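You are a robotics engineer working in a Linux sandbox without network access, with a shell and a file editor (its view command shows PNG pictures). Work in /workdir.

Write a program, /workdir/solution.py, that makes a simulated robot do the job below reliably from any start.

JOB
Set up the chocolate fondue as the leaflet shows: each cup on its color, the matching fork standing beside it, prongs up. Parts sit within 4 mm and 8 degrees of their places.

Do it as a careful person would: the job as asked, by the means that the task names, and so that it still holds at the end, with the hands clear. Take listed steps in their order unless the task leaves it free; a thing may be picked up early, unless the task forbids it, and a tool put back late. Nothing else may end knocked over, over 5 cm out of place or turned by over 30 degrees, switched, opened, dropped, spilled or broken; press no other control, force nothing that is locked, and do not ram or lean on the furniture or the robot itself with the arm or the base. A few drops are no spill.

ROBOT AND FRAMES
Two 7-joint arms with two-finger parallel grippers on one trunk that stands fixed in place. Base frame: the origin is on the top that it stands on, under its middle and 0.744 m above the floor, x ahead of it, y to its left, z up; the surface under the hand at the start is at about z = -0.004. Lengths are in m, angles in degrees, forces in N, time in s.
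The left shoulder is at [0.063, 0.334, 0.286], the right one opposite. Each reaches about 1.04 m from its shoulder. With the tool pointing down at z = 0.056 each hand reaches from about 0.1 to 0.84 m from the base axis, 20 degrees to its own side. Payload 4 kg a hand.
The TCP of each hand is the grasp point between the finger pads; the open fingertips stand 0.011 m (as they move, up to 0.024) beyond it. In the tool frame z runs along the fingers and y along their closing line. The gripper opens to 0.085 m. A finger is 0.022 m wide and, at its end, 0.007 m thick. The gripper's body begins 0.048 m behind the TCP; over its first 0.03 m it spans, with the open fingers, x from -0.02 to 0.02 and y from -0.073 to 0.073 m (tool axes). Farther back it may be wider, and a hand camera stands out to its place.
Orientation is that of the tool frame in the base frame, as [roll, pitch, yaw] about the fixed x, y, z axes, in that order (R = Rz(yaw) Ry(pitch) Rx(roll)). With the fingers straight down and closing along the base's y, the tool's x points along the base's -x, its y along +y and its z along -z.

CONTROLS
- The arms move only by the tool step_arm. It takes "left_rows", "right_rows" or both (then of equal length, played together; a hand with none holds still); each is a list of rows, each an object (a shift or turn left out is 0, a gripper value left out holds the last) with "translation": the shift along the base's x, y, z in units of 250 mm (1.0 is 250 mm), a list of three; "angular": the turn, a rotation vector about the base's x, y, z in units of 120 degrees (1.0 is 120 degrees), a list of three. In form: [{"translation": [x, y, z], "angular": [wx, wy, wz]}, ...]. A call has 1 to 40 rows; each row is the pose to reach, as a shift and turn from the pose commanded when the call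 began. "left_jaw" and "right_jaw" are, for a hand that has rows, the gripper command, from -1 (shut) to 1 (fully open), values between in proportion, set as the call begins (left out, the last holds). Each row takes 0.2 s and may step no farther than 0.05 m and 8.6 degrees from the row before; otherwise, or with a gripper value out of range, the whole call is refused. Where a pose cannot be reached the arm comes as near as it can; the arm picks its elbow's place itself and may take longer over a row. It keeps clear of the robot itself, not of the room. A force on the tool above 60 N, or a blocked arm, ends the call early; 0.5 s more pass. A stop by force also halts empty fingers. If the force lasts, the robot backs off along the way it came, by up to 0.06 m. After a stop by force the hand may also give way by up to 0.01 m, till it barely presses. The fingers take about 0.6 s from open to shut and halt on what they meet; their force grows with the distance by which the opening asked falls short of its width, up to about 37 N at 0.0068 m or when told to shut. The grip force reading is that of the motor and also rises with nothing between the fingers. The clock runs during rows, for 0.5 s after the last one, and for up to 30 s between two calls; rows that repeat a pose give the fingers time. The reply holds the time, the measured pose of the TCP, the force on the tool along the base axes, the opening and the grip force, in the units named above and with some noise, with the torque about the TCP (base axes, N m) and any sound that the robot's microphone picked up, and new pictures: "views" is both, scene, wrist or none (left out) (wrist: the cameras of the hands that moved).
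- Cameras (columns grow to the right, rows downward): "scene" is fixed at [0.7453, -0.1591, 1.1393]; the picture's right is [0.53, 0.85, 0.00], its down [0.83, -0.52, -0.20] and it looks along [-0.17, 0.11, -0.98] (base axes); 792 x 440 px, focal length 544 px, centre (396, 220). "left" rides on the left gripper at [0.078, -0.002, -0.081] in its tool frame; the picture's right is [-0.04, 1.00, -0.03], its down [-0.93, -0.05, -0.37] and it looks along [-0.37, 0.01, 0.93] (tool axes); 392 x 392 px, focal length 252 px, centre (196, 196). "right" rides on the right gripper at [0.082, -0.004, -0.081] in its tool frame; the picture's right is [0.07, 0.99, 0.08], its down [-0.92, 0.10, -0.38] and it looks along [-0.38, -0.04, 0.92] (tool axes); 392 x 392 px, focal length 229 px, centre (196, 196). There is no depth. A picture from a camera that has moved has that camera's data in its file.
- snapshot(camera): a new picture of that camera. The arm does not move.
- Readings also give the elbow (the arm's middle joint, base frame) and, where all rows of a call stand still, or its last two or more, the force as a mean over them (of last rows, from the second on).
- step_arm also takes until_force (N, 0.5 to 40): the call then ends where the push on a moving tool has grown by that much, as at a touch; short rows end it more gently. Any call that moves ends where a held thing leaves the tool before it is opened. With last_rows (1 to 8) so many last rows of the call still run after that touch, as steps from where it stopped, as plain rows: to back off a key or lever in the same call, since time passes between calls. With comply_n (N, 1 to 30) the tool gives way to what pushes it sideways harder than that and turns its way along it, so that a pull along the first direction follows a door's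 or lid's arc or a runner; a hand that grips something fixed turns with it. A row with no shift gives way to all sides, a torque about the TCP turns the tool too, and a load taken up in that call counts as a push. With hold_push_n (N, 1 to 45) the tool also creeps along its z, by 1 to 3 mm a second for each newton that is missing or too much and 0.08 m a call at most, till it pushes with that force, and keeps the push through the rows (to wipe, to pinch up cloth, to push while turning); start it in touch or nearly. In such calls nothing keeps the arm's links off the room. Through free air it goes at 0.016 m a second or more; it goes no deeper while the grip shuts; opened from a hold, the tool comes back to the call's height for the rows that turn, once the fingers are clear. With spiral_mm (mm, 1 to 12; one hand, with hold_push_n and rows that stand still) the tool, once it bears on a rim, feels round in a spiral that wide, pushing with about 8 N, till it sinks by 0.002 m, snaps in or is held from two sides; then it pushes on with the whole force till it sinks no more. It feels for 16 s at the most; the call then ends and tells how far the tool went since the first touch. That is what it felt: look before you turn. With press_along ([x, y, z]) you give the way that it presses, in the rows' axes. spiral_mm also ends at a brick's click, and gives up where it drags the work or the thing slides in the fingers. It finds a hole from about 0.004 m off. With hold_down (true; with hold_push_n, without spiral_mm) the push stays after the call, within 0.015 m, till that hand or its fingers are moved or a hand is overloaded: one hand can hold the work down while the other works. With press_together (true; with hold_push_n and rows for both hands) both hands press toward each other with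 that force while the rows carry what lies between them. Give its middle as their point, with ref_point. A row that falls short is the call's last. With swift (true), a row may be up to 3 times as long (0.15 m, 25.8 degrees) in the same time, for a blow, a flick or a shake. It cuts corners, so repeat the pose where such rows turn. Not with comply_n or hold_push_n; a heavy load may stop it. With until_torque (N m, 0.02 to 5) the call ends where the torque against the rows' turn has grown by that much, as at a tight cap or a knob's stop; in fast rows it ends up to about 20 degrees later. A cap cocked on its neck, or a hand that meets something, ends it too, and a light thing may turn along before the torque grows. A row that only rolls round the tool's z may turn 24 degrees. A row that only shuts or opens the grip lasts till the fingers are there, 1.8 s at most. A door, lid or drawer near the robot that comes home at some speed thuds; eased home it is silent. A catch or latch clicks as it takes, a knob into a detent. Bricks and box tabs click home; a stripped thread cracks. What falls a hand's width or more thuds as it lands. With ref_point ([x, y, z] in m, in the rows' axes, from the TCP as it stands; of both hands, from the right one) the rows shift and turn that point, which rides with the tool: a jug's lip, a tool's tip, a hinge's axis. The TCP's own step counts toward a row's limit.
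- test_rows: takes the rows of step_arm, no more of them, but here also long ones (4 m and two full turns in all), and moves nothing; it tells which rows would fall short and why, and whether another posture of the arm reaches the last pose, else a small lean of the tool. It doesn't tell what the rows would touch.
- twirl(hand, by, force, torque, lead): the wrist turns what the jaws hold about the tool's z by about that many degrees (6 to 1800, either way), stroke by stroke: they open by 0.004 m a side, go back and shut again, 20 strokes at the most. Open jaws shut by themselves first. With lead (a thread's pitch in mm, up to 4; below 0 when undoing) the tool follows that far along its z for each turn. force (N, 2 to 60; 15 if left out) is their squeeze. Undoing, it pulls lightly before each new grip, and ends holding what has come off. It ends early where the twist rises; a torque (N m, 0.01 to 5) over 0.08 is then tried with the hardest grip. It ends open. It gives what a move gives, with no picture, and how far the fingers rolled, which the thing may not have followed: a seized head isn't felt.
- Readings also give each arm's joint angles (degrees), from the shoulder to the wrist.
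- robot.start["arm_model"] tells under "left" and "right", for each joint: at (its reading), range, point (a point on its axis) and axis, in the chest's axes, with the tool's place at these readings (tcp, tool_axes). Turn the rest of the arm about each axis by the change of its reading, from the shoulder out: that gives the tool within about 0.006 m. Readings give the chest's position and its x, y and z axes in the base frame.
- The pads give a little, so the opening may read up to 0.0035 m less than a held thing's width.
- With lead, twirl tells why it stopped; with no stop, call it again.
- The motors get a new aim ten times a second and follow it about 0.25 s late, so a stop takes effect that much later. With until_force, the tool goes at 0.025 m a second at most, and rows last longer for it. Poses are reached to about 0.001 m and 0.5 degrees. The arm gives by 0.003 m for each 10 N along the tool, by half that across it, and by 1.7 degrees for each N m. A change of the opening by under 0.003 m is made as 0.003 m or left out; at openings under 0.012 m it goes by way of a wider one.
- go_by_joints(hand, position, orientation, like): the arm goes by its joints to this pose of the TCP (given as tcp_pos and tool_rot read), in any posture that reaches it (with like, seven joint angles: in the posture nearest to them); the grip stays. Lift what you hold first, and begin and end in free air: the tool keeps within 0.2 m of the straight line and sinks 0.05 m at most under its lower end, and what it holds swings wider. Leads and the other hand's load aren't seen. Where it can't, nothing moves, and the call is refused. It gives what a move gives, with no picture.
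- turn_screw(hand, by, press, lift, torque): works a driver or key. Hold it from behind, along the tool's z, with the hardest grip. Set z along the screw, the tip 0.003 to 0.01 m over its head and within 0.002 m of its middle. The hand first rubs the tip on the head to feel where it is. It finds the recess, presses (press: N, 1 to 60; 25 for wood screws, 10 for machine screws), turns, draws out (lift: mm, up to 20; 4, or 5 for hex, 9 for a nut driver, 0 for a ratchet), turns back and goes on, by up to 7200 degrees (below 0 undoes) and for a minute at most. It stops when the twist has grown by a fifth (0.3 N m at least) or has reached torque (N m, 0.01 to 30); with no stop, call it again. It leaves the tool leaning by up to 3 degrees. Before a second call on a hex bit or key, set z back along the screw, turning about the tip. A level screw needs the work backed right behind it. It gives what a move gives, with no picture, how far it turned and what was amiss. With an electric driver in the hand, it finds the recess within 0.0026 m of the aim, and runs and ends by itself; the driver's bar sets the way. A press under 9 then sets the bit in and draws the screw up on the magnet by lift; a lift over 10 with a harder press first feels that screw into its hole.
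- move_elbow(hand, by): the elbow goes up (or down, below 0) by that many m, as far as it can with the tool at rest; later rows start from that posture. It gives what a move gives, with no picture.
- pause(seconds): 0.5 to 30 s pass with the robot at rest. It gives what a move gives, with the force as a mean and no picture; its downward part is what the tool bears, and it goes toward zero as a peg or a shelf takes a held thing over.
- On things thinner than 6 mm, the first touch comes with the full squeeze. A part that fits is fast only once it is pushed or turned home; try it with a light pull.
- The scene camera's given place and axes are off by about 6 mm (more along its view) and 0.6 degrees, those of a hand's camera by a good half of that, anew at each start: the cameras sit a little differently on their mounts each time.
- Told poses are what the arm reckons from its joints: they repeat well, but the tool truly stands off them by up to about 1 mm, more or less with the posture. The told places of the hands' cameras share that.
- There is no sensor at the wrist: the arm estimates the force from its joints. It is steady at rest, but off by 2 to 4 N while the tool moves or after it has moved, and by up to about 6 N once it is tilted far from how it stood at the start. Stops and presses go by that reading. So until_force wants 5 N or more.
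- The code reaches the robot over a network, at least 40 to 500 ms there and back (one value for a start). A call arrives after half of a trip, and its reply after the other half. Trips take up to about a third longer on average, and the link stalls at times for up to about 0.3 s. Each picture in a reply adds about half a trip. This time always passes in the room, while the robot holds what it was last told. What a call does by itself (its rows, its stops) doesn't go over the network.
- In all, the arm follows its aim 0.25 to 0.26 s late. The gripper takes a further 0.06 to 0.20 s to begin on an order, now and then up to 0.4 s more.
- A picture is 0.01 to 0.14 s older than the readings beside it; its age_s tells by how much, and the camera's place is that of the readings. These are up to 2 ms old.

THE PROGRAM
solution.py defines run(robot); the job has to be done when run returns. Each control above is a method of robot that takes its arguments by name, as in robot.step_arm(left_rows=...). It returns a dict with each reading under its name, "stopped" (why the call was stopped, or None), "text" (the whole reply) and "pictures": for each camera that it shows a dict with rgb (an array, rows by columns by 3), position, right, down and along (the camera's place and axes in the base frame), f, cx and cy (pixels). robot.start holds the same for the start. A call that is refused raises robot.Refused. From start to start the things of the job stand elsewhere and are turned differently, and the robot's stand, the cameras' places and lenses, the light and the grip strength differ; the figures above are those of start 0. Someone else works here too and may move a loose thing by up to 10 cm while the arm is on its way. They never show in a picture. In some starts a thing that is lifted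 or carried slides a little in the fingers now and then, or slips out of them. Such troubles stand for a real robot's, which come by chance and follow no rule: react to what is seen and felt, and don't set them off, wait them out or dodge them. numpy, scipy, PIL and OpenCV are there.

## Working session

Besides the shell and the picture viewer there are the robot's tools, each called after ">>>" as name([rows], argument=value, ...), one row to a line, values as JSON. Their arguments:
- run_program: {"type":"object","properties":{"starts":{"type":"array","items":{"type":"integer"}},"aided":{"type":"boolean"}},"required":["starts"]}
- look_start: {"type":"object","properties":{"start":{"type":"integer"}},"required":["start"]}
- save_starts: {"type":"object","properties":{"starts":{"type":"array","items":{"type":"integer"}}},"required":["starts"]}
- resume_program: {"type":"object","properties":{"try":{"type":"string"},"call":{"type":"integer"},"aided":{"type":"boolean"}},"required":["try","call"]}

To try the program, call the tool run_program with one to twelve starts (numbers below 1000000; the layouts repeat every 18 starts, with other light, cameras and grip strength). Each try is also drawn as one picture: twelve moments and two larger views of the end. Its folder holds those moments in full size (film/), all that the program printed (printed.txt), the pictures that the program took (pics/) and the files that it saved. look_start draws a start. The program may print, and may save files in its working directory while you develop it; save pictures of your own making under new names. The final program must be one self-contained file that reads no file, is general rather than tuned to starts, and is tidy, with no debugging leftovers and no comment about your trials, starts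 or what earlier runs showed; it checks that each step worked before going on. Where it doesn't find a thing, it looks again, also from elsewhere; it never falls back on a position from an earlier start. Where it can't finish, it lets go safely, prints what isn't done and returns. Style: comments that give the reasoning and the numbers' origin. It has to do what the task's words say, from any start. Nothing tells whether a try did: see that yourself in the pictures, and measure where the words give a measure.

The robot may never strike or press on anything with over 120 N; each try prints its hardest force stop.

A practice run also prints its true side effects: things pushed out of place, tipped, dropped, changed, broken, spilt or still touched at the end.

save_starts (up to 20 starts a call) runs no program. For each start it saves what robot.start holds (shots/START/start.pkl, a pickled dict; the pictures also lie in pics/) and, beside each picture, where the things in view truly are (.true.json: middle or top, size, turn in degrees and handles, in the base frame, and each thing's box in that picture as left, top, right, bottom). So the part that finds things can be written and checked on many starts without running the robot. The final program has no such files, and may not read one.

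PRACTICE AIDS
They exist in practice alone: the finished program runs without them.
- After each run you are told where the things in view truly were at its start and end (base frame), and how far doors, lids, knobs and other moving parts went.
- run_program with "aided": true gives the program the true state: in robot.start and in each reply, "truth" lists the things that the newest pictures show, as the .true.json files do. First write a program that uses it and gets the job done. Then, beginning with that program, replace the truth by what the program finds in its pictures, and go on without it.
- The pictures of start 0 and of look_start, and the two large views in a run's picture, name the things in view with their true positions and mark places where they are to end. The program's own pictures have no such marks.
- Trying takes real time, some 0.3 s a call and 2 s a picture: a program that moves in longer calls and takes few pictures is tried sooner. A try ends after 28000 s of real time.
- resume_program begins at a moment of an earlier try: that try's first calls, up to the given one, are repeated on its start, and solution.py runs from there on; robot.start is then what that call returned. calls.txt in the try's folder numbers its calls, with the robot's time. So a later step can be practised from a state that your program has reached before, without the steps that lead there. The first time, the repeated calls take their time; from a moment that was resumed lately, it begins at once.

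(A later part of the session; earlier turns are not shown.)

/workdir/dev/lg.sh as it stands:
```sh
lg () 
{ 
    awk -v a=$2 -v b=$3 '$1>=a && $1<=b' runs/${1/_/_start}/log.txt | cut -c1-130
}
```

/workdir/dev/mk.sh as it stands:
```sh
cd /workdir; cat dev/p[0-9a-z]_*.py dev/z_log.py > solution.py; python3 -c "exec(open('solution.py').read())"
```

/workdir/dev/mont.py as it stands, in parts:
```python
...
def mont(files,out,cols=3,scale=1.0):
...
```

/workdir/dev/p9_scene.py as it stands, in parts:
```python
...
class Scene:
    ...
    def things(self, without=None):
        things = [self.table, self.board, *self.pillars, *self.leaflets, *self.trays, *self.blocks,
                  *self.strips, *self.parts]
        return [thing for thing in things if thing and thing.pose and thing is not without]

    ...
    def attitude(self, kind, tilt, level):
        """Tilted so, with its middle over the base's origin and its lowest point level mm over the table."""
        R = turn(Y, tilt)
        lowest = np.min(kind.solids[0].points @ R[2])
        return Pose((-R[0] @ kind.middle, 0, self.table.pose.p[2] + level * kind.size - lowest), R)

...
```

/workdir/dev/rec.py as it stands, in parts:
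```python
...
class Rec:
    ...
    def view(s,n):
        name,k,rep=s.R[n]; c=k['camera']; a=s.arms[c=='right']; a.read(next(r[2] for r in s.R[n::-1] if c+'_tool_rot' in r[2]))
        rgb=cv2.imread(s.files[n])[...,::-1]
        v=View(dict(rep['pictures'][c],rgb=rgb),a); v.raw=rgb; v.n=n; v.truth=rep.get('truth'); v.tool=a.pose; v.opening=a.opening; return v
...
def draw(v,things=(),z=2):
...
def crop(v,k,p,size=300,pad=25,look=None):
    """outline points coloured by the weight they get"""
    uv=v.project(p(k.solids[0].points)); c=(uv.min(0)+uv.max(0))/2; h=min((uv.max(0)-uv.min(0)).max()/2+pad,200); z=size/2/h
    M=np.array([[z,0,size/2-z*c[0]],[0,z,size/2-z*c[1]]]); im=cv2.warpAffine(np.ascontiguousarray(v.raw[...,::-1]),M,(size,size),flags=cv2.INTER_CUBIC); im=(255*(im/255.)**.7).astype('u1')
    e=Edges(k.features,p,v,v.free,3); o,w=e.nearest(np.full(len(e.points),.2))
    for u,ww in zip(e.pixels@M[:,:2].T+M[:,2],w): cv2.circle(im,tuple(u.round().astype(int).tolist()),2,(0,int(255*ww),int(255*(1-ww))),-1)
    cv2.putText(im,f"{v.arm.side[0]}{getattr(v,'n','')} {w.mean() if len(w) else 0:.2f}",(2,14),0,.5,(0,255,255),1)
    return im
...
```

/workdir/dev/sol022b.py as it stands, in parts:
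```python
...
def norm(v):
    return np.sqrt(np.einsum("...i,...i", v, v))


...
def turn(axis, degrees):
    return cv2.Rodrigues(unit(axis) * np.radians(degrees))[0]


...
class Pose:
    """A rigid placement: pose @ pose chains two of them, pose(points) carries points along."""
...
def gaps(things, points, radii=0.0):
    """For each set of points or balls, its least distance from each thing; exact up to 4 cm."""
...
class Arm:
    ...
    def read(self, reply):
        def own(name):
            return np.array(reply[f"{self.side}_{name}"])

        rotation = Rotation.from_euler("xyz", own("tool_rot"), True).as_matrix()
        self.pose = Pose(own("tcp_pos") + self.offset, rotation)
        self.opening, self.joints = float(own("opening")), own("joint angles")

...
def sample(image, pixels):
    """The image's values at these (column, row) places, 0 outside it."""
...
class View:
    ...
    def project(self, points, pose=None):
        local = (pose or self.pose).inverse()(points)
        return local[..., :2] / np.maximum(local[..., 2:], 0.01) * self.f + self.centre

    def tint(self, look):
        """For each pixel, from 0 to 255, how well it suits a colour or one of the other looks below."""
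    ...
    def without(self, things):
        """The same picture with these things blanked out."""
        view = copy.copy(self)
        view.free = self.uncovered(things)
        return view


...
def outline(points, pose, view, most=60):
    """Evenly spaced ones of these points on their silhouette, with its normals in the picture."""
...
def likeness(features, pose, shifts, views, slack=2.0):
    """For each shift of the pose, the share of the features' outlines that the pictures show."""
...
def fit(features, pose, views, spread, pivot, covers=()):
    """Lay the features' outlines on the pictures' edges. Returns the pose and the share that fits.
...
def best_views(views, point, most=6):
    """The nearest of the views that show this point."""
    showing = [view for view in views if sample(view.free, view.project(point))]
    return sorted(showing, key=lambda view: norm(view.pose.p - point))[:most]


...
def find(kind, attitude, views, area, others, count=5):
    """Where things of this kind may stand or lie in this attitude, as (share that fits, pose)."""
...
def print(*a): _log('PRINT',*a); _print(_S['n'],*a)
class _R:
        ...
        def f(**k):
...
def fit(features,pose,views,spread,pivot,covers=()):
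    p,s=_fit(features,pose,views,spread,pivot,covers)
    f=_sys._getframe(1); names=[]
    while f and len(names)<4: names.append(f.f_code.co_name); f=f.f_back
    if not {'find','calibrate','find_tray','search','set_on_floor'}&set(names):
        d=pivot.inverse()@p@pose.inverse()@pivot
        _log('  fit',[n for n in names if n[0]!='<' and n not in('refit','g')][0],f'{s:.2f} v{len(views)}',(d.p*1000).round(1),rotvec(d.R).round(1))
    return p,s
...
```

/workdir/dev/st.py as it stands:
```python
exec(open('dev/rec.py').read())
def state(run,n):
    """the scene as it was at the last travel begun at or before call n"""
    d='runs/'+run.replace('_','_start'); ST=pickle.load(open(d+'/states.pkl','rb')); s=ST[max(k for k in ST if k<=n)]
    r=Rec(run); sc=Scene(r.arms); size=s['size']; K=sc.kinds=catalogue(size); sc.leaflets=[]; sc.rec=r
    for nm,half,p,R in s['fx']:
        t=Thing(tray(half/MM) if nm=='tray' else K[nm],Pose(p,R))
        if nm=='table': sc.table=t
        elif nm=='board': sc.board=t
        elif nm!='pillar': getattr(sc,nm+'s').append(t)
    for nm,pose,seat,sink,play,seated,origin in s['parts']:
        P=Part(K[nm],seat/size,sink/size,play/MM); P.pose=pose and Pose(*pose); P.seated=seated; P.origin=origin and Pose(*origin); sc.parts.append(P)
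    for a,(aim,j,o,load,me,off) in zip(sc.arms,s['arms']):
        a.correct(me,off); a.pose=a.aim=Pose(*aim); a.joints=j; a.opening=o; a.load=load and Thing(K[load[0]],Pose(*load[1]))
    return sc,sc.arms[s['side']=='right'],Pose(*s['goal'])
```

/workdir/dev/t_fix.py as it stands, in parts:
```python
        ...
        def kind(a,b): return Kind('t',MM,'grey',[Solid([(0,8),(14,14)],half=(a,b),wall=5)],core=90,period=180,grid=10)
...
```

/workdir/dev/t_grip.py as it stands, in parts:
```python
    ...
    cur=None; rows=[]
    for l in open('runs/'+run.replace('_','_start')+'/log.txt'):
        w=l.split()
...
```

>>> run_program(starts=[77,81,84,85,86,87], aided=true)

```text
start 77: the program ran to its end; ended at 2385 s after 880 calls; force stops 0; side effects: none; picture: runs/024_start77/film.png
truly, at the start (base frame, m): fondue board middle [0.462, -0.02, 0.004], turned 87.0 degrees; candle holder middle [0.545, 0.243, 0.005], turned 90.0 degrees; tea light middle [0.565, 0.305, 0.004], turned 95.0 degrees; stand post middle [0.593, 0.363, 0.038], turned 108.0 degrees; stand post middle [0.552, 0.371, 0.038], turned -112.0 degrees; stand post middle [0.601, 0.404, 0.038], turned 28.0 degrees; stand post middle [0.559, 0.412, 0.038], turned -143.0 degrees; pot rest middle [0.448, 0.408, 0.008], turned -101.0 degrees; fondue pot middle [0.425, 0.272, 0.027], turned -97.0 degrees; red dipping cup middle [0.657, 0.317, 0.015], turned 91.0 degrees; red fondue fork middle [0.456, -0.37, 0.003], turned -96.0 degrees; orange dipping cup middle [0.619, -0.355, 0.015], turned -50.0 degrees; orange fondue fork middle [0.467, -0.258, 0.003], turned 92.0 degrees; yellow dipping cup middle [0.675, 0.376, 0.015], turned 18.0 degrees; yellow fondue fork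 middle [0.448, -0.443, 0.003], turned -96.0 degrees; green dipping cup middle [0.616, -0.443, 0.015], turned 9.0 degrees
truly, at the end (base frame, m): fondue board middle [0.463, -0.02, 0.004], turned 87.0 degrees; candle holder middle [0.462, -0.021, 0.019], turned 28.0 degrees; tea light middle [0.463, -0.021, 0.027], turned -29.0 degrees; stand post middle [0.593, 0.363, 0.038], turned 108.0 degrees; stand post middle [0.506, -0.081, 0.022], turned 110.0 degrees; stand post middle [0.601, 0.404, 0.038], turned 28.0 degrees; stand post middle [0.414, -0.064, 0.042], turned 135.0 degrees; pot rest middle [0.448, 0.408, 0.008], turned -101.0 degrees; fondue pot middle [0.425, 0.272, 0.027], turned -97.0 degrees; red dipping cup middle [0.392, -0.128, 0.029], turned -2.0 degrees; red fondue fork middle [0.456, -0.37, 0.003], turned -96.0 degrees; orange dipping cup middle [0.457, -0.132, 0.029], turned 8.0 degrees; orange fondue fork middle [0.467, -0.258, 0.003], turned 92.0 degrees; yellow dipping cup middle [0.521, -0.135, 0.029], turned 0.0 degrees; yellow fondue fork middle [0.448, -0.443, 0.003], turned -96.0 degrees; green dipping cup middle [0.406, 0.094, 0.029], turned 81.0 degrees
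241 DROP post [ 0.505 -0.069  0.138]
245 post: dropped
342 post: it is not to be found
453 post: it is not to be found
559 post: it is not to be found
670 post: it is not to be found
767 post: it is not to be found
877 post: it is not to be found
880 Not done: post, post, post, rest, pot, blue fork, orange fork, purple fork, green fork, yellow fork, red fork
calls 880 clock 2385.0 cpu 1597

start 81: the program ran to its end; ended at 7763 s after 2528 calls; force stops 0; side effects: fd grate was dropped, not set down; picture: runs/024_start81/film.png
truly, at the start (base frame, m): fondue board middle [0.527, 0.052, 0.005], turned -7.0 degrees; candle holder middle [0.538, 0.351, 0.006], turned -87.0 degrees; tea light middle [0.528, 0.411, 0.005], turned -110.0 degrees; stand post middle [0.529, 0.464, 0.039], turned 178.0 degrees; stand post middle [0.467, 0.444, 0.039], turned -173.0 degrees; stand post middle [0.52, 0.505, 0.039], turned 163.0 degrees; stand post middle [0.479, 0.495, 0.039], turned -123.0 degrees; pot rest middle [0.369, 0.443, 0.009], turned -75.0 degrees; fondue pot middle [0.421, 0.329, 0.028], turned -83.0 degrees; red dipping cup middle [0.601, 0.431, 0.016], turned 42.0 degrees; red fondue fork middle [0.501, -0.301, 0.004], turned -86.0 degrees; orange dipping cup middle [0.665, -0.27, 0.016], turned -76.0 degrees; orange fondue fork middle [0.499, -0.182, 0.004], turned -90.0 degrees; yellow dipping cup middle [0.596, 0.521, 0.016], turned -179.0 degrees; yellow fondue fork middle [0.506, -0.376, 0.004], turned -86.0 degrees; green dipping cup middle [0.686, -0.335, 0.016], turned -118.0 degrees
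truly, at the end (base frame, m): fondue board middle [0.527, 0.052, 0.005], turned -7.0 degrees; candle holder middle [0.528, 0.052, 0.02], turned -169.0 degrees; tea light middle [0.528, 0.052, 0.028], turned 123.0 degrees; stand post middle [0.568, 0.002, 0.043], turned 117.0 degrees; stand post middle [0.477, 0.012, 0.043], turned 119.0 degrees; stand post middle [0.489, 0.105, 0.043], turned 89.0 degrees; stand post middle [0.576, 0.103, 0.044], turned -15.0 degrees; pot rest middle [0.531, 0.055, 0.079], turned 172.0 degrees; fondue pot middle [0.421, 0.329, 0.028], turned -83.0 degrees; red dipping cup middle [0.426, 0.13, 0.029], turned 50.0 degrees; red fondue fork middle [0.501, -0.301, 0.004], turned -86.0 degrees; orange dipping cup middle [0.417, 0.066, 0.029], turned 52.0 degrees; orange fondue fork middle [0.499, -0.182, 0.004], turned -90.0 degrees; yellow dipping cup middle [0.409, 0.003, 0.029], turned 99.0 degrees; yellow fondue fork middle [0.506, -0.376, 0.004], turned -86.0 degrees; green dipping cup middle [0.646, 0.101, 0.029], turned -67.0 degrees
261 DROP post [0.578 0.091 0.14 ]
265 post: dropped
361 post: there was no room for the fingers
455 post: there was no room for the fingers
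552 post: there was no room for the fingers
647 post: there was no room for the fingers
752 post: the fingers did not close on it
904 DROP rest [0.521 0.006 0.157]
908 rest: dropped
1049 post: it is not to be found
1291 post: it is not to be found
1534 post: it is not to be found
1772 post: it is not to be found
2172 blue cup: held like this it can't be put there
2525 red cup: it is not to be found
2528 Not done: red cup, orange cup, yellow cup, green cup, blue cup, purple cup, tea light, post, post, post, post, rest, pot, blue fork, orange fork, green fork, purple fork, red fork, yellow fork
calls 2528 clock 7763.2 cpu 4564

start 84: the program ran to its end; ended at 2834 s after 1069 calls; force stops 0; side effects: fd leg0 was dropped, not set down; picture: runs/024_start84/film.png
truly, at the start (base frame, m): fondue board middle [0.506, 0.016, 0.009], turned 97.0 degrees; candle holder middle [0.632, 0.199, 0.005], turned 154.0 degrees; tea light middle [0.516, 0.339, 0.009], turned -156.0 degrees; stand post middle [0.526, 0.389, 0.041], turned 74.0 degrees; stand post middle [0.487, 0.381, 0.041], turned 126.0 degrees; stand post middle [0.518, 0.428, 0.041], turned 74.0 degrees; stand post middle [0.465, 0.443, 0.041], turned 100.0 degrees; pot rest middle [0.397, 0.38, 0.012], turned -78.0 degrees; fondue pot middle [0.415, 0.257, 0.031], turned 127.0 degrees; red dipping cup middle [0.613, 0.359, 0.018], turned -132.0 degrees; red fondue fork middle [0.548, -0.341, 0.007], turned -79.0 degrees; orange dipping cup middle [0.69, -0.291, 0.019], turned 162.0 degrees; orange fondue fork middle [0.512, -0.214, 0.007], turned 95.0 degrees; yellow dipping cup middle [0.592, 0.432, 0.018], turned 10.0 degrees; yellow fondue fork middle [0.563, -0.422, 0.007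], turned -79.0 degrees; green dipping cup middle [0.735, -0.374, 0.019], turned -106.0 degrees
truly, at the end (base frame, m): fondue board middle [0.506, 0.016, 0.009], turned 97.0 degrees; candle holder middle [0.507, 0.016, 0.022], turned 179.0 degrees; tea light middle [0.507, 0.015, 0.031], turned -89.0 degrees; stand post middle [0.457, 0.066, 0.026], turned -127.0 degrees; stand post middle [0.556, -0.022, 0.045], turned 84.0 degrees; stand post middle [0.468, -0.034, 0.045], turned -34.0 degrees; stand post middle [0.465, 0.443, 0.041], turned 100.0 degrees; pot rest middle [0.397, 0.38, 0.012], turned -78.0 degrees; fondue pot middle [0.415, 0.257, 0.031], turned 127.0 degrees; red dipping cup middle [0.459, -0.098, 0.032], turned -135.0 degrees; red fondue fork middle [0.548, -0.341, 0.007], turned -79.0 degrees; orange dipping cup middle [0.52, -0.091, 0.032], turned -176.0 degrees; orange fondue fork middle [0.512, -0.214, 0.007], turned 95.0 degrees; yellow dipping cup middle [0.581, -0.083, 0.032], turned -13.0 degrees; yellow fondue fork middle [0.563, -0.422, 0.007], turned -79.0 degrees; green dipping cup middle [0.432, 0.115, 0.032], turned -54.0 degrees
84 DROP red cup [ 0.459 -0.098  0.115]
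88 red cup: dropped
251 DROP holder [0.506 0.016 0.104]
255 holder: dropped
400 DROP post [0.457 0.054 0.142]
404 post: dropped
500 post: it is not to be found
612 post: it is no longer where it was
738 post: it is no longer where it was
848 post: it is not to be found
968 post: it is not to be found
1066 post: it is not to be found
1069 Not done: post, post, rest, pot, blue fork, orange fork, purple fork, green fork, yellow fork, red fork
calls 1069 clock 2834.0 cpu 1548

start 85: the program ran to its end; ended at 1571 s after 849 calls; force stops 0; side effects: none; picture: runs/024_start85/film.png
truly, at the start (base frame, m): fondue board middle [0.486, -0.049, 0.002], turned 105.0 degrees; candle holder middle [0.577, 0.184, 0.003], turned 28.0 degrees; tea light middle [0.591, 0.248, 0.002], turned -176.0 degrees; stand post middle [0.59, 0.323, 0.034], turned 163.0 degrees; stand post middle [0.551, 0.324, 0.034], turned 36.0 degrees; stand post middle [0.584, 0.39, 0.034], turned -81.0 degrees; stand post middle [0.551, 0.363, 0.034], turned -9.0 degrees; pot rest middle [0.449, 0.342, 0.006], turned -94.0 degrees; fondue pot middle [0.462, 0.232, 0.024], turned 103.0 degrees; red dipping cup middle [0.645, 0.279, 0.012], turned -137.0 degrees; red fondue fork middle [0.38, -0.388, 0.001], turned -102.0 degrees; orange dipping cup middle [0.538, -0.418, 0.012], turned 95.0 degrees; orange fondue fork middle [0.415, -0.277, 0.001], turned 79.0 degrees; yellow dipping cup middle [0.644, 0.353, 0.012], turned -109.0 degrees; yellow fondue fork middle [0.364, -0.462, 0.001], turned -102.0 degrees; green dipping cup middle [0.515, -0.486, 0.012], turned -5.0 degrees
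truly, at the end (base frame, m): fondue board middle [0.486, -0.049, 0.002], turned 105.0 degrees; candle holder middle [0.487, -0.05, 0.016], turned 65.0 degrees; stand post middle [0.516, 0.004, 0.038], turned 124.0 degrees; stand post middle [0.539, -0.079, 0.038], turned -52.0 degrees; stand post middle [0.432, -0.019, 0.038], turned -51.0 degrees; pot rest middle [0.486, -0.048, 0.072], turned 106.0 degrees; fondue pot middle [0.509, -0.042, 0.097], turned 106.0 degrees; red dipping cup middle [0.456, -0.166, 0.025], turned -143.0 degrees; red fondue fork middle [0.469, -0.211, 0.086], turned -75.0 degrees; orange dipping cup middle [0.514, -0.149, 0.025], turned 83.0 degrees; orange fondue fork middle [0.527, -0.195, 0.086], turned 106.0 degrees; yellow dipping cup middle [0.573, -0.135, 0.025], turned -108.0 degrees; yellow fondue fork middle [0.584, -0.178, 0.086], turned 105.0 degrees; green dipping cup middle [0.4, 0.036, 0.025], turned 51.0 degrees; green fondue fork middle [0.388, 0.081, 0.086], turned 106.0 degrees; blue dipping cup middle [0.458, 0.052, 0.025], turned -178.0 degrees
148 blue cup: it is no longer where it was
249 DROP holder [ 0.485 -0.048  0.096]
253 holder: dropped
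361 DROP post [ 0.455 -0.101  0.133]
365 post: dropped
586 DROP orange fork [ 0.52  -0.214  0.133]
590 orange fork: dropped
849 The fondue is set up.
calls 849 clock 1571.0 cpu 308

start 86: the program ran to its end; ended at 3289 s after 1246 calls; force stops 0; side effects: none; picture: runs/024_start86/film.png
truly, at the start (base frame, m): fondue board middle [0.478, 0.121, 0.007], turned 96.0 degrees; candle holder middle [0.512, 0.41, 0.008], turned -141.0 degrees; tea light middle [0.5, 0.466, 0.007], turned 68.0 degrees; stand post middle [0.47, 0.527, 0.04], turned -119.0 degrees; stand post middle [0.432, 0.515, 0.04], turned -74.0 degrees; stand post middle [0.445, 0.591, 0.04], turned -136.0 degrees; stand post middle [0.42, 0.553, 0.04], turned -136.0 degrees; pot rest middle [0.323, 0.488, 0.011], turned -72.0 degrees; fondue pot middle [0.374, 0.381, 0.029], turned -88.0 degrees; red dipping cup middle [0.55, 0.508, 0.017], turned 178.0 degrees; red fondue fork middle [0.506, -0.226, 0.005], turned -81.0 degrees; orange dipping cup middle [0.654, -0.183, 0.017], turned 142.0 degrees; orange fondue fork middle [0.477, -0.11, 0.005], turned 87.0 degrees; yellow dipping cup middle [0.529, 0.581, 0.017], turned 36.0 degrees; yellow fondue fork middle [0.519, -0.304, 0.005], turned -81.0 degrees; green dipping cup middle [0.663, -0.265, 0.017], turned 127.0 degrees
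truly, at the end (base frame, m): fondue board middle [0.478, 0.121, 0.007], turned 96.0 degrees; candle holder middle [0.478, 0.121, 0.021], turned -121.0 degrees; tea light middle [0.479, 0.121, 0.029], turned 43.0 degrees; stand post middle [0.517, 0.169, 0.044], turned -173.0 degrees; stand post middle [0.429, 0.16, 0.044], turned -118.0 degrees; stand post middle [0.526, 0.082, 0.044], turned 154.0 degrees; stand post middle [0.439, 0.073, 0.044], turned 109.0 degrees; pot rest middle [0.478, 0.121, 0.078], turned -174.0 degrees; fondue pot middle [0.374, 0.381, 0.029], turned -88.0 degrees; red dipping cup middle [0.429, 0.008, 0.03], turned 65.0 degrees; red fondue fork middle [0.506, -0.226, 0.005], turned -81.0 degrees; orange dipping cup middle [0.489, 0.015, 0.03], turned 118.0 degrees; orange fondue fork middle [0.477, -0.11, 0.005], turned 87.0 degrees; yellow dipping cup middle [0.55, 0.023, 0.03], turned -18.0 degrees; yellow fondue fork middle [0.519, -0.304, 0.005], turned -81.0 degrees; green dipping cup middle [0.406, 0.221, 0.03], turned 161.0 degrees
221 DROP post [0.439 0.072 0.139]
225 post: dropped
359 DROP rest [0.482 0.077 0.156]
363 rest: dropped
447 post: it is not to be found
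596 post: it is not to be found
745 post: it is not to be found
918 post: it is not to be found
1090 post: it is not to be found
1243 post: it is not to be found
1246 Not done: post, post, rest, pot, blue fork, orange fork, purple fork, green fork, yellow fork, red fork
calls 1246 clock 3289.0 cpu 2563

start 87: the program ran to its end; ended at 5300 s after 1683 calls; force stops 0; side effects: fd grate was dropped, not set down; picture: runs/024_start87/film.png
truly, at the start (base frame, m): fondue board middle [0.478, 0.026, 0.009], turned 89.0 degrees; candle holder middle [0.572, 0.295, 0.01], turned -163.0 degrees; tea light middle [0.554, 0.371, 0.009], turned -135.0 degrees; stand post middle [0.597, 0.428, 0.043], turned -115.0 degrees; stand post middle [0.536, 0.404, 0.043], turned 114.0 degrees; stand post middle [0.568, 0.479, 0.043], turned -62.0 degrees; stand post middle [0.518, 0.493, 0.043], turned -55.0 degrees; pot rest middle [0.423, 0.432, 0.013], turned -82.0 degrees; fondue pot middle [0.451, 0.31, 0.032], turned -110.0 degrees; red dipping cup middle [0.645, 0.408, 0.019], turned -77.0 degrees; red fondue fork middle [0.453, -0.321, 0.007], turned -93.0 degrees; orange dipping cup middle [0.591, -0.32, 0.019], turned 0.0 degrees; orange fondue fork middle [0.461, -0.21, 0.007], turned 85.0 degrees; yellow dipping cup middle [0.646, 0.488, 0.019], turned -155.0 degrees; yellow fondue fork middle [0.449, -0.394, 0.007], turned -93.0 degrees; green dipping cup middle [0.629, -0.39, 0.019], turned -142.0 degrees
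truly, at the end (base frame, m): fondue board middle [0.478, 0.026, 0.009], turned 89.0 degrees; candle holder middle [0.479, 0.026, 0.023], turned -180.0 degrees; tea light middle [0.479, 0.026, 0.032], turned 103.0 degrees; stand post middle [0.432, -0.018, 0.047], turned 56.0 degrees; stand post middle [0.526, 0.071, 0.047], turned -116.0 degrees; pot rest middle [0.479, 0.027, 0.083], turned 178.0 degrees; fondue pot middle [0.451, 0.311, 0.032], turned -110.0 degrees; red dipping cup middle [0.411, -0.084, 0.033], turned -80.0 degrees; red fondue fork middle [0.453, -0.321, 0.007], turned -93.0 degrees; orange dipping cup middle [0.476, -0.085, 0.033], turned 27.0 degrees; orange fondue fork middle [0.461, -0.21, 0.007], turned 85.0 degrees; yellow dipping cup middle [0.54, -0.087, 0.033], turned 173.0 degrees; yellow fondue fork middle [0.449, -0.394, 0.007], turned -93.0 degrees; green dipping cup middle [0.417, 0.138, 0.033], turned -84.0 degrees; green fondue fork middle [0.454, -0.284, 0.007], turned -93.0 degrees; blue dipping cup middle [0.481, 0.137, 0.033], turned 120.0 degrees
237 DROP post [ 0.523 -0.021  0.144]
241 post: dropped
356 DROP rest [ 0.477 -0.021  0.161]
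360 rest: dropped
494 post: it is not to be found
725 post: it is not to be found
944 post: it is not to be found
1184 post: it is not to be found
1434 post: it is not to be found
1680 post: it is not to be found
1683 Not done: post, post, post, rest, pot, blue fork, orange fork, purple fork, green fork, yellow fork, red fork
calls 1683 clock 5299.6 cpu 3795
```

```bash
cd /workdir && sh dev/mk.sh; . dev/lg.sh; lg 024_77 240 345 | grep -vE "fork|cup|fit_board|tray" ; echo; lg 024_86 355 450 | grep -vE "fork|cup|fit_board|tray"; cat dev/t_scene.py; ls dev
```

```text
 241   413   fit check_grip 0.45 v1 [0.5 0.1 0.3] [ 0.  -0.2  0. ]
 241   413   fit check_grip 0.45 v1 [0.2 0.  0.9] [ 0.  -0.2 -0. ]
 241   413   fit check_grip 0.46 v1 [ 2.3  0.  -1.1] [ 0.  -0.1  0. ]
 241   413     grip 0.012 err[ 0.8 -1.   0.5] tilt 0/0 yaw 27/-165
 241   413 PRINT DROP post [ 0.505 -0.069  0.138]
 243   416   shut 0.0 27.8
 245   418 PRINT post: dropped
 274   452 FIND_BOARD
 274   452   find block [0.79, 0.29, 0.28] [0.576 0.388 0.005]
 274   452   find rest [0.67, 0.33, 0.24] [0.448 0.408 0.008]
 274   452   find pot [0.8, 0.33, 0.31] [0.449 0.269 0.028]
 274   452   find post [0.27, 0.23, 0.19, 0.19, 0.16, 0.16] [0.6   0.427 0.038]
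 274   452   fit sightings 0.84 v4 [ 0.2  0.1 -1.4] [0. 0. 0.]
 274   452     post err[-0.4  0.5 -0.3] tilt 0/0 yaw 79/108
 274   452   fit sightings 0.06 v5 [-0.2 -0.  -1.5] [0. 0. 0.]
 274   452     post err[-42.    8.1  -0.4] tilt 0/0 yaw 79/108
 274   452   fit sightings 0.84 v4 [ 0.2  0.2 -1.6] [0. 0. 0.]
 274   452     post err[-0.7  0.8 -0.5] tilt 0/0 yaw 79/28
 274   452   fit sightings 0.05 v5 [ 0.1  0.2 -1.1] [0. 0. 0.]
 274   452     post err[-42.1   8.5   0. ] tilt 0/0 yaw 79/28
 274   452     post err[-0.5  0.6  0.6] tilt 0/0 yaw 80/108
 274   452     post err[-0.9  0.8  0.6] tilt 0/0 yaw 80/28
 274   452     rest err[-0.3 -0.3  0.7] tilt 0/0 yaw 79/-101
 274   452     pot err[-0.2  0.1  0.6] tilt 0/0 yaw -98/-97
 274   452 SEARCH post
 330   673 SEARCHED post None 
 342   728 FIND_BOARD
 342   728   fit inspect 0.66 v3 [-0.3  0.   0.2] [1.1 0.1 0.1]
 342   728   fit inspect 0.72 v3 [0.7 0.2 0.2] [ 1.3 -0.1  0.2]
 342   728   fit inspect 0.65 v3 [0.7 0.3 0.2] [ 1.5 -0.2 -0.3]
 342   728   fit inspect 0.74 v3 [ 0.2 -0.5  0.4] [-1.4 -1.4 -0.2]
 342   728   fit inspect 0.67 v3 [ 0.4 -0.1  0.5] [-1.4 -0.5  0.3]
 342   728   fit inspect 0.68 v3 [ 0.1 -0.1  0.4] [-0.9  0.4  0.2]
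 342   728   fit inspect 0.89 v3 [ 0.4 -0.5  0.5] [-0.2 -0.2 -0. ]
 342   728     tea light err[-0.1 -0.2  0.9] tilt 0/0 yaw -123/-29
 342   728   inspect tea light True 0.27
 342   728   fit inspect 0.68 v3 [ 0.4  0.6 -0. ] [ 0.3 -0.3  0. ]
 342   728     post err[0.3 0.4 0.5] tilt 0/0 yaw -3/135
 342   728   inspect post True 0.05
 342   728 PRINT post: it is not to be found

 355   616   took 0.0195
 359   621   fit check_grip 0.54 v1 [-0.1 -0.4  0.3] [-0.1  0.2 -0. ]
 359   621   fit check_grip 0.54 v1 [-0.2 -0.3  0.5] [-0.   0.2 -0. ]
 359   621   fit check_grip 0.51 v1 [-0.4 -0.1  0.9] [-0.   0.8 -0. ]
 359   621     grip 0.0195 err[ 0.2 -0.5  0.9] tilt 0/0 yaw -84/-174
 359   621 PRINT DROP rest [0.482 0.077 0.156]
 361   624   shut 0.0 17.3
 363   626 PRINT rest: dropped
 391   660 FIND_BOARD
 391   660   find block [0.82, 0.27, 0.24] [0.445 0.54  0.008]
 391   660   find rest [0.2, 0.17, 0.14] [0.311 0.491 0.009]
 391   660   find pot [0.75, 0.35, 0.31] [0.397 0.381 0.029]
 391   660     pot err[-0.5 -0.8  0.4] tilt 0/0 yaw -87/-88
 391   660 SEARCH rest
 403   711 SEARCHED rest [0.478 0.121 0.078] err[-0.3 -0.3  0.1] tilt 0/0 yaw 96/-174
 414   732 FIND_BOARD
 414   732   fit inspect 0.71 v3 [ 0.1  0.2 -0.2] [ 1.6 -0.1  0.6]
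 414   732   fit inspect 0.63 v3 [ 0.4  0.1 -0. ] [ 0.8 -1.  -0. ]
 414   732   fit inspect 0.72 v3 [0.1 0.4 0. ] [ 1.5  0.1 -0. ]
 414   732   fit inspect 0.76 v3 [0.  0.2 0.2] [-0.3 -0.2 -0.2]
 414   732   fit inspect 0.74 v3 [0.  0.3 0.4] [-0.1  0.2  0.6]
 414   732   fit inspect 0.71 v3 [0.2 0.3 0.5] [ 0.3 -0.4 -0. ]
 414   732   fit inspect 0.90 v3 [0.1 0.3 0.3] [ 0.1 -0.1  0.2]
 414   732     tea light err[ 0.1 -0.3  0.5] tilt 1/0 yaw -23/43
 414   732   inspect tea light True 0.35
 414   732   fit inspect 0.36 v3 [-0.9 -1.7  0. ] [ 1.  -0.3  0. ]
 414   732     post err[ 0.1 -0.7 -0.2] tilt 1/0 yaw 96/109
 414   732   inspect post True 0.11
 414   732   fit inspect 0.23 v3 [0.8 0.3 0.1] [0.5 0.5 0. ]
 414   732     post err[ 0.6  0.3 -0.2] tilt 1/0 yaw -69/154
 425   755   fit inspect 0.38 v3 [ 0.4  1.2 -0.1] [-1.5  0.5 -0. ]
 425   755     post err[ 0.3  1.1 -0.4] tilt 2/0 yaw -69/154
 425   755   inspect post True 0.25
 425   755   fit inspect 0.19 v3 [-1.2  1.2  0. ] [0.8 0.6 0. ]
 425   755     post err[-0.9  1.2 -0.2] tilt 1/1 yaw -24/-118
 436   776   fit inspect 0.29 v3 [0.2 0.8 0. ] [-0.9 -0.7 -0. ]
 436   776     post err[ 0.6  0.7 -0.3] tilt 1/1 yaw -24/-118
 436   776   inspect post False None
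 436   776   fit inspect 0.23 v3 [ 0.1  0.8 -0. ] [0.3 0.3 0. ]
 436   776     post err[-0.2  1.1 -0.3] tilt 0/0 yaw -39/-173
 447   797   fit inspect 0.27 v3 [0.3 1.2 0. ] [-0.5 -0.5 -0. ]
 447   797     post err[-0.   1.5 -0.3] tilt 1/0 yaw -39/-173
 447   797   inspect post False None
 447   797 PRINT post: it is not to be found
exec(open('dev/rec.py').read())
def mkscene(n):
    if '_' in n:
        r=Rec(n); arms=r.arms; V=r.survey_views(); T=[t for v in V for t in v.truth or []]
    else:
        fake,V,T=load(int(n)); st=pickle.load(open('shots/0/start.pkl','rb'))
        arms=[Arm(NS(start=st),s) for s in('left','right')]
        for v in V: v.arm=arms[v.arm.side=='right']
    sc=Scene(arms); sc.look_at=lambda *a,**k:[]; sc.look_over_half=lambda arm,spin=0:[v for v in V if v.arm is arm]
    return sc,V,T
_find=find; LOG=[]
def find(kind,*a,**k):
    F=_find(kind,*a,**k); LOG.append(kind.name[:3]+kind.name.split()[-1][0]+' '+'/'.join('%.2f'%f[0] for f in (F or [[0]])[:6 if kind.name=='post' else 2])); return F
_sg=Scene.sightings
def sg(s,p,v):
    F=_sg(s,p,v)
    if p.sort=='post': LOG.append('posp B '+'/'.join('%.2f'%f[0] for f in F[-4:]))
    return F
Scene.sightings=sg
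if __name__=='__main__':
  for n in sys.argv[1:]:
    sc,V,T=mkscene(n); t=time.time(); LOG.clear(); sc.survey(0); bad=[]
    for p in sc.parts:
        k=p.kind; name=k.name
        if p.pose is None: bad.append(name+' MISSING'); continue
        tt=[x for x in T if name.split()[0] in x['name'].split() and name.split()[-1]==x['name'].split()[-1]]
        c=p.pose((0,-25*k.size*(name=='pot'),k.height/2))
        if tt:
            e=min((c-x['centre'] for x in tt),key=norm)*1000
            if norm(e)>2.3: bad.append(f'{name} {e.round(1)}')
    print(n,'%.0fs'%(time.time()-t),len(sc.trays),len(sc.blocks),len(sc.leaflets),bad,' '.join(l for l in LOG if l[:4] in ('holh','teal','posp','blob') or (l[:3]!='tra' and float(l.split()[-1][:4])<.5)))
    pickle.dump((sc.kinds['board'].size,[(f.kind.name,f.kind.solids[0].half[:2],f.pose.p,f.pose.R) for f in sc.things() if not isinstance(f,Part)],[(p.kind.name,p.pose and (p.pose.p,p.pose.R),p.seat.p,p.sink,p.play) for p in sc.parts]),open(f'dev/scene{n}.pkl','wb'))
ba0.py
base0.py
cal.pkl
calls.py
ed.py
exp_base.py
grips.py
lg.sh
meas.py
mk.sh
mont.py
moves.py
odd.py
off.py
ortho_all.py
p1_geom.py
p2_kin.py
p3_shapes.py
p4_arm.py
p5_view.py
p6_fit.py
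p7_board.py
p8_kinds.py
p9_scene.py
pa_plan.py
pb_job.py
rec.py
replay.py
scene014_0.pkl
scene014_5.pkl
scene015_37.pkl
scene015_38.pkl
scene015_39.pkl
scene015_40.pkl
scene015_42.pkl
scene015_43.pkl
scene016_44.pkl
scene016_45.pkl
scene016_46.pkl
scene016_47.pkl
scene016_48.pkl
scene016_49.pkl
scene020_58.pkl
scene020_60.pkl
scene021_52.pkl
scene021_62.pkl
scene021_63.pkl
scene021_65.pkl
scene021_66.pkl
scene100.pkl
scene101.pkl
scene102.pkl
scene106.pkl
scene107.pkl
scene91.pkl
scene92.pkl
scene94.pkl
scene96.pkl
sh.py
sol016.py
sol022b.py
st.py
t_board.py
t_cal.py
t_cup.py
t_dry.py
t_find.py
t_fix.py
t_grip.py
t_leaf.py
t_margin.py
t_plan.py
t_pot.py
t_scene.py
t_shape.py
t_tray.py
x_collect.py
z_drop.py
z_drop2.py
z_log.py
```

```bash
cd /workdir && cat > /tmp/v.py <<'EOF'
exec(open('dev/st.py').read())
ims=[]
for run,a,b in (('024_77',275,331),('024_84',435,490)):
    sc,arm,goal=state(run,a)
    S=[n for n in sc.rec.shots if a<=n<=b]; print(S)
    ims+=[draw(sc.rec.view(n),z=1) for n in S[:8]]
mont(ims,'/tmp/m.png',4,1)
EOF
python3 /tmp/v.py
```

```text
[278, 281, 284, 289, 292, 295, 300, 303, 306, 312, 315, 318, 324, 327, 330]
[439, 442, 445, 450, 453, 456, 461, 464, 467, 472, 475, 478, 483, 486, 489]
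```

View /tmp/m.png

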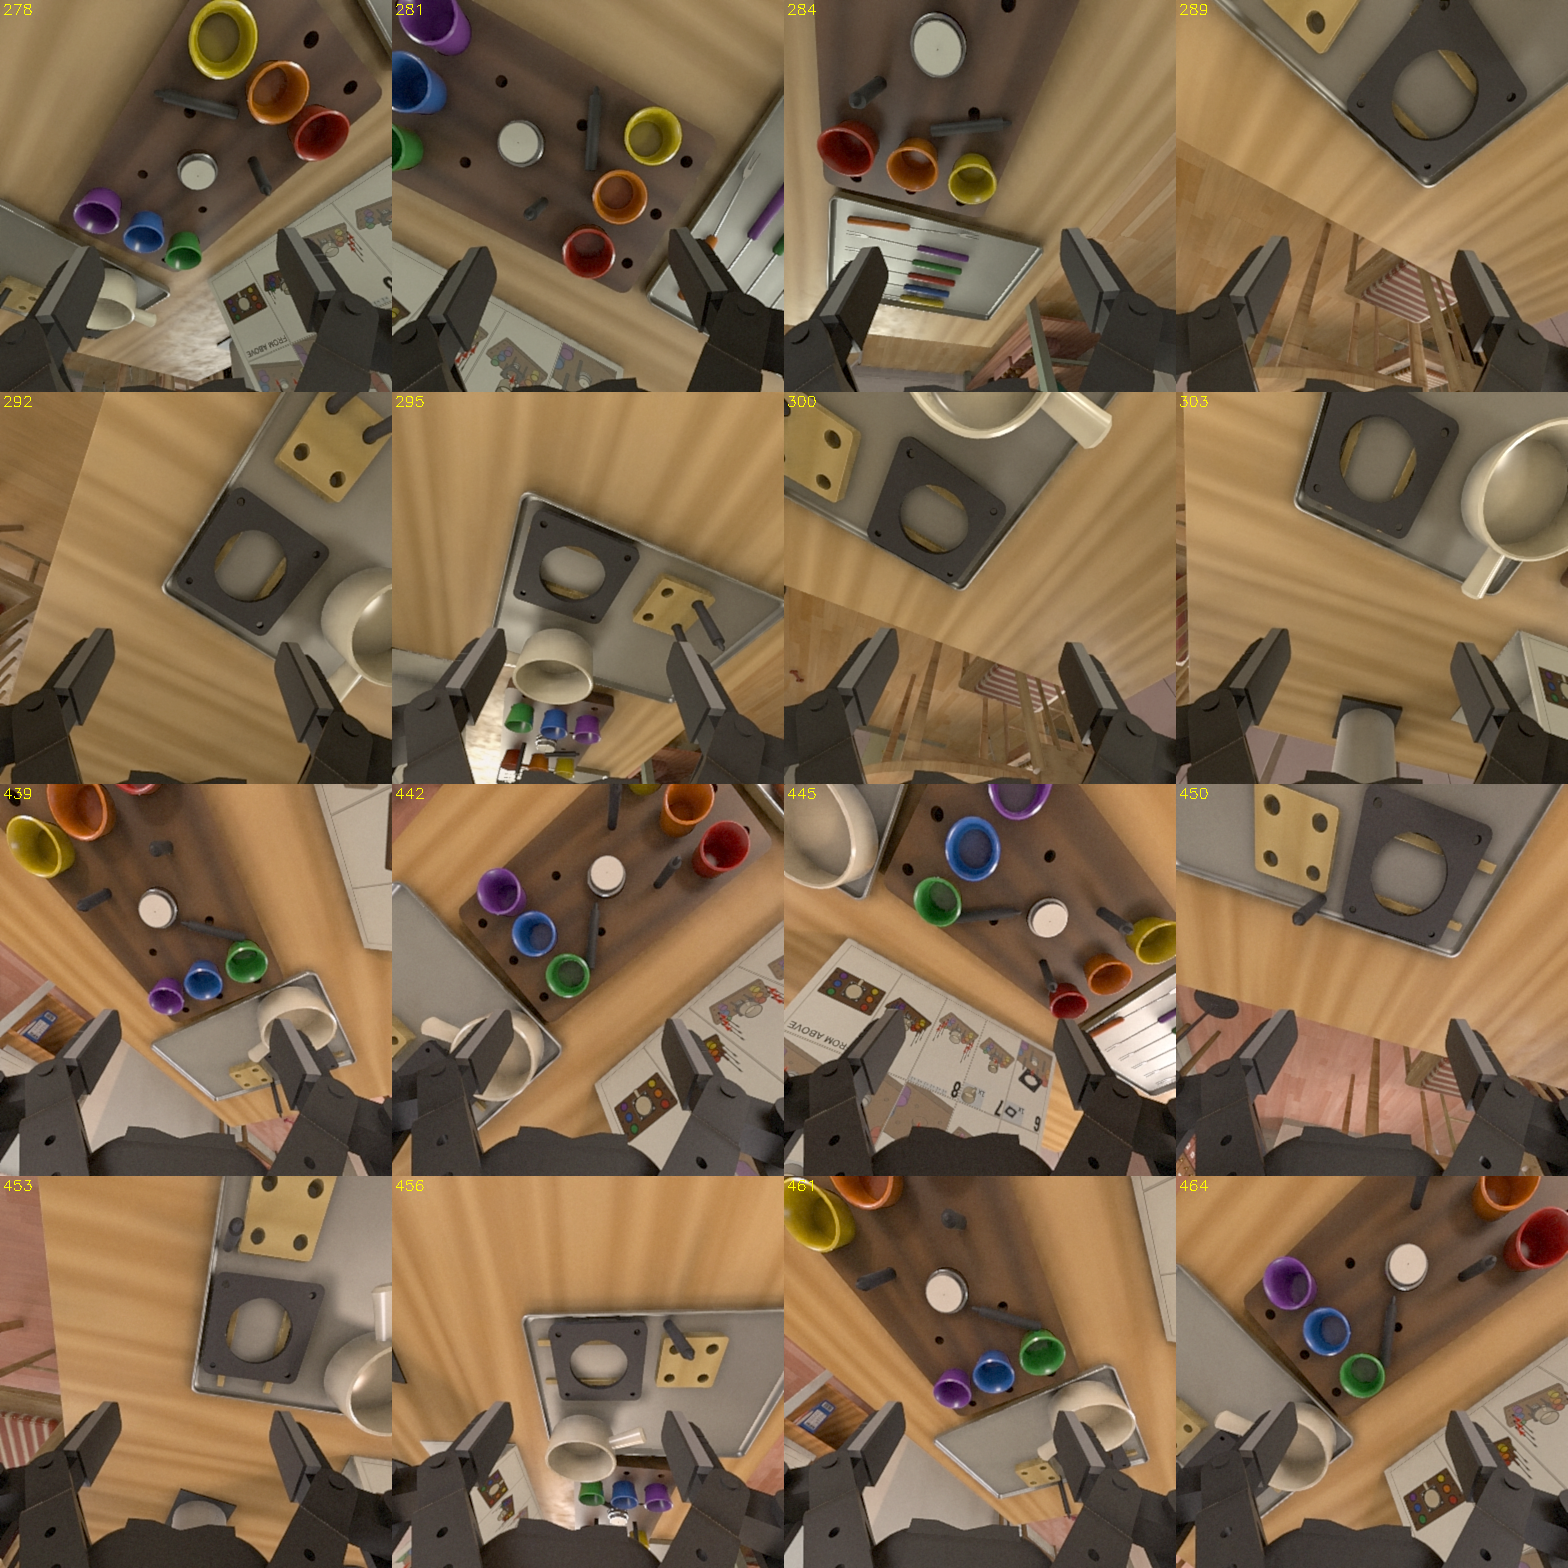

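```bash
cd /workdir && cat > dev/t_post.py <<'EOF'
"""coarse sweep for a fallen post: rank of the true place"""
exec(open('dev/st.py').read())
import re
def cases(runs):
    for run in runs:
        L=open('runs/'+run.replace('_','_start')+'/log.txt').read().split('\n'); a=None; k=0
        for l in L:
            if 'PRINT post:' in l: a=int(l.split()[0])
            if a and 'SEARCH post' in l:
                yield run,a,int(l.split()[0]); a=None; k+=1
                if k==2: break
def setup(run,a,b):
    sc,arm,goal=state(run,b+1); V=[sc.rec.view(n) for n in sc.rec.shots if a<=n<=b]
    T={tuple(np.round(t['centre'],2)):t for v in V for t in v.truth or [] if 'post' in t['name'] and t['tilt']>30}
    part=next((p for p in sc.parts if p.sort=='post' and not p.seated),None)
    return sc,V,list(T.values()),part
if __name__=='__main__':
  for run,a,b in cases(sys.argv[1:]):
    sc,V,T,part=setup(run,a,b)
    if not T: continue
    part.pose=None; kind=part.kind; t=time.time()
    others=[x for x in sc.things() if x not in sc.blocks]
    alike=[o for o in sc.parts if o.pose and o.kind.look==kind.look]+sc.pillars+sc.leaflets*(len(sc.leaflets)==1)
    W=[v.without(alike) for v in V]
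    F=sorted([(s,p,tilt,lv) for tilt in(0,90) for lv in (2,24,54,88) for s,p in find(kind,sc.attitude(kind,tilt,lv),W,sc.AREA,others,3)],key=merit_of,reverse=True)
    F=[f for f in F if abs(gaps(sc.things(),f[1](kind.skin)).min())<.02]
    print(run,a,[(x['centre'],x['tilt']) for x in T],'%.0fs'%(time.time()-t))
    print('   ',[f"{s:.2f}"+('*' if min(norm(p(kind.middle)-x['centre']) for x in T)<.025 else '')+f" {tilt}/{lv} {p(kind.middle)[:2].round(2)}" for s,p,tilt,lv in F[:6]])
EOF
export OMP_NUM_THREADS=1; (python3 dev/t_post.py 024_77 024_81 024_85 > /tmp/a.txt 2>&1 &  python3 dev/t_post.py 024_84 024_86 024_87 023_82 023_83 023_76 023_78 > /tmp/b.txt 2>&1; wait); cat /tmp/a.txt /tmp/b.txt
```

```text
024_77 245 [([0.506, -0.081, 0.022], 90)] 56s
    ['0.85 90/2 [0.47 0.46]', '0.80 90/2 [0.47 0.46]', '0.79 90/2 [0.45 0.47]', '0.63 90/24 [0.39 0.39]', '0.57 90/24 [0.39 0.38]', '0.27 0/24 [ 0.51 -0.07]']
024_77 342 [([0.506, -0.081, 0.022], 90)] 47s
    ['0.81 90/2 [0.48 0.46]', '0.80 90/2 [0.45 0.47]', '0.79 90/2 [0.47 0.46]', '0.74 90/24 [0.4  0.43]', '0.65 90/24 [0.4  0.44]', '0.31 0/24 [ 0.51 -0.07]']
024_81 265 [([0.582, 0.091, 0.023], 90)] 34s
    ['0.86 90/2 [0.35 0.5 ]', '0.59 90/24 [0.41 0.51]', '0.55 90/24 [0.36 0.5 ]', '0.37 90/24 [0.35 0.5 ]', '0.26 90/54 [0.37 0.38]', '0.23 0/54 [0.64 0.  ]']
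024_81 361 [([0.582, 0.091, 0.023], 90)] 39s
    ['0.82 90/24 [0.34 0.49]', '0.24 0/24 [0.61 0.1 ]', '0.23 0/54 [0.62 0.09]', '0.23 0/24 [0.62 0.08]', '0.23 0/24 [0.61 0.09]', '0.19 0/2 [0.42 0.4 ]']
024_84 404 [([0.457, 0.066, 0.026], 90)] 40s
    ['0.87 90/2 [0.39 0.44]', '0.85 90/2 [0.38 0.43]', '0.79 90/2 [0.37 0.43]', '0.39* 90/24 [0.47 0.06]', '0.39* 90/24 [0.45 0.07]', '0.36* 90/24 [0.46 0.07]']
024_84 500 [([0.457, 0.066, 0.026], 90)] 35s
    ['0.74 90/2 [ 0.43 -0.36]', '0.73 90/2 [ 0.43 -0.37]', '0.39* 90/24 [0.47 0.07]', '0.23 90/54 [0.48 0.07]', '0.22 0/24 [0.45 0.08]', '0.21 0/24 [0.47 0.07]']
```

```bash
cd /workdir && cat > /tmp/v.py <<'EOF'
__name__='x'
exec(open('dev/t_post.py').read())
ims=[]
for run,a,b in (('024_77',245,285),('024_81',265,306),('024_84',404,446)):
    sc,V,T,part=setup(run,a,b); t=T[0]; k=part.kind
    R=turn(Z,t['yaw'])@turn(Y,90); 
    best=(0,None)
    for h in range(0,360,6):
        R=turn(Z,h)@turn(Y,90); p=Pose(t['centre']-R@(k.height/2*Z),R)
        best=max(best,(likeness([(k.features[0][0],'any')],p,np.zeros((1,3)),V[-3:])[0],p),key=merit_of)
    p,s=fit([(k.features[0][0],'any')],best[1],V[-3:],(1,1,.5,0,0,3),Pose(t['centre'])); print(run,s)
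    pickle.dump((p.p,p.R),open(f'/tmp/post{run}.pkl','wb'))
    for v in best_views(V,p.p,5):
        ims.append(crop(v,k,p,300,15))
        on,n=outline(k.features[0][0],p,v); uv=v.project(p(on))
        A,B=sample(v.rgb,uv-2*n),sample(v.rgb,uv+2*n)
        w=lambda c:(c[:,0]-c[:,2])/(c.max(-1)+1)
        print(v.n,np.median(A,0).round(),np.median(B,0).round(),'warm',np.percentile(w(A),[20,50,80]).round(2),np.percentile(w(B)-w(A),[20,50,80]).round(2),'tint',np.median(sample(v.tint('dark'),uv-2*n)),np.median(sample(v.tint('dark'),uv+2*n)))
mont(ims,'/tmp/m.png',5,1)
EOF
OMP_NUM_THREADS=1 python3 /tmp/v.py
```

```text
024_77 0.5858428442721292
281 [28. 28. 26.] [27. 20. 14.] warm [0.04 0.09 0.18] [0.26 0.34 0.41] tint 255.0 223.0
278 [31. 29. 24.] [29. 20. 13.] warm [0.15 0.23 0.32] [0.2  0.29 0.36] tint 255.0 191.0
284 [30. 29. 25.] [27. 19. 12.] warm [0.14 0.18 0.23] [0.2  0.33 0.39] tint 255.0 232.0
272 [25. 24. 21.] [24. 17. 11.] warm [0.13 0.19 0.25] [0.28 0.33 0.39] tint 255.0 211.5
274 [36. 36. 33.] [30. 22. 16.] warm [0.06 0.1  0.16] [0.29 0.33 0.37] tint 255.0 228.5
024_81 0.6973068700895929
303 [43. 37. 34.] [51. 34. 23.] warm [0.13 0.17 0.2 ] [0.34 0.37 0.39] tint 255.0 73.5
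300 [41. 34. 31.] [47. 31. 20.] warm [0.15 0.21 0.25] [0.33 0.37 0.42] tint 255.0 64.0
306 [46. 42. 39.] [48. 35. 24.] warm [0.06 0.08 0.11] [0.33 0.37 0.46] tint 254.0 96.0
279 [45. 40. 37.] [53. 36. 25.] warm [0.14 0.16 0.19] [0.34 0.37 0.39] tint 255.0 71.0
277 [36. 30. 28.] [45. 30. 19.] warm [0.13 0.17 0.21] [0.35 0.39 0.43] tint 255.0 59.0
024_84 0.40995151212569836
442 [41. 32. 23.] [39. 31. 20.] warm [0.19 0.24 0.55] [0.02 0.1  0.29] tint 255.0 169.0
445 [32. 36. 27.] [36. 30. 21.] warm [0.1  0.14 0.48] [-0.    0.09  0.27] tint 255.0 187.5
439 [35. 30. 20.] [39. 29. 21.] warm [0.19 0.24 0.59] [-0.01  0.08  0.31] tint 255.0 138.0
416 [40. 33. 23.] [39. 29. 20.] warm [0.17 0.22 0.53] [0.02 0.12 0.32] tint 255.0 148.5
431 [31. 29. 21.] [34. 28. 22.] warm [0.08 0.13 0.52] [-0.03  0.09  0.31] tint 255.0 196.5
```

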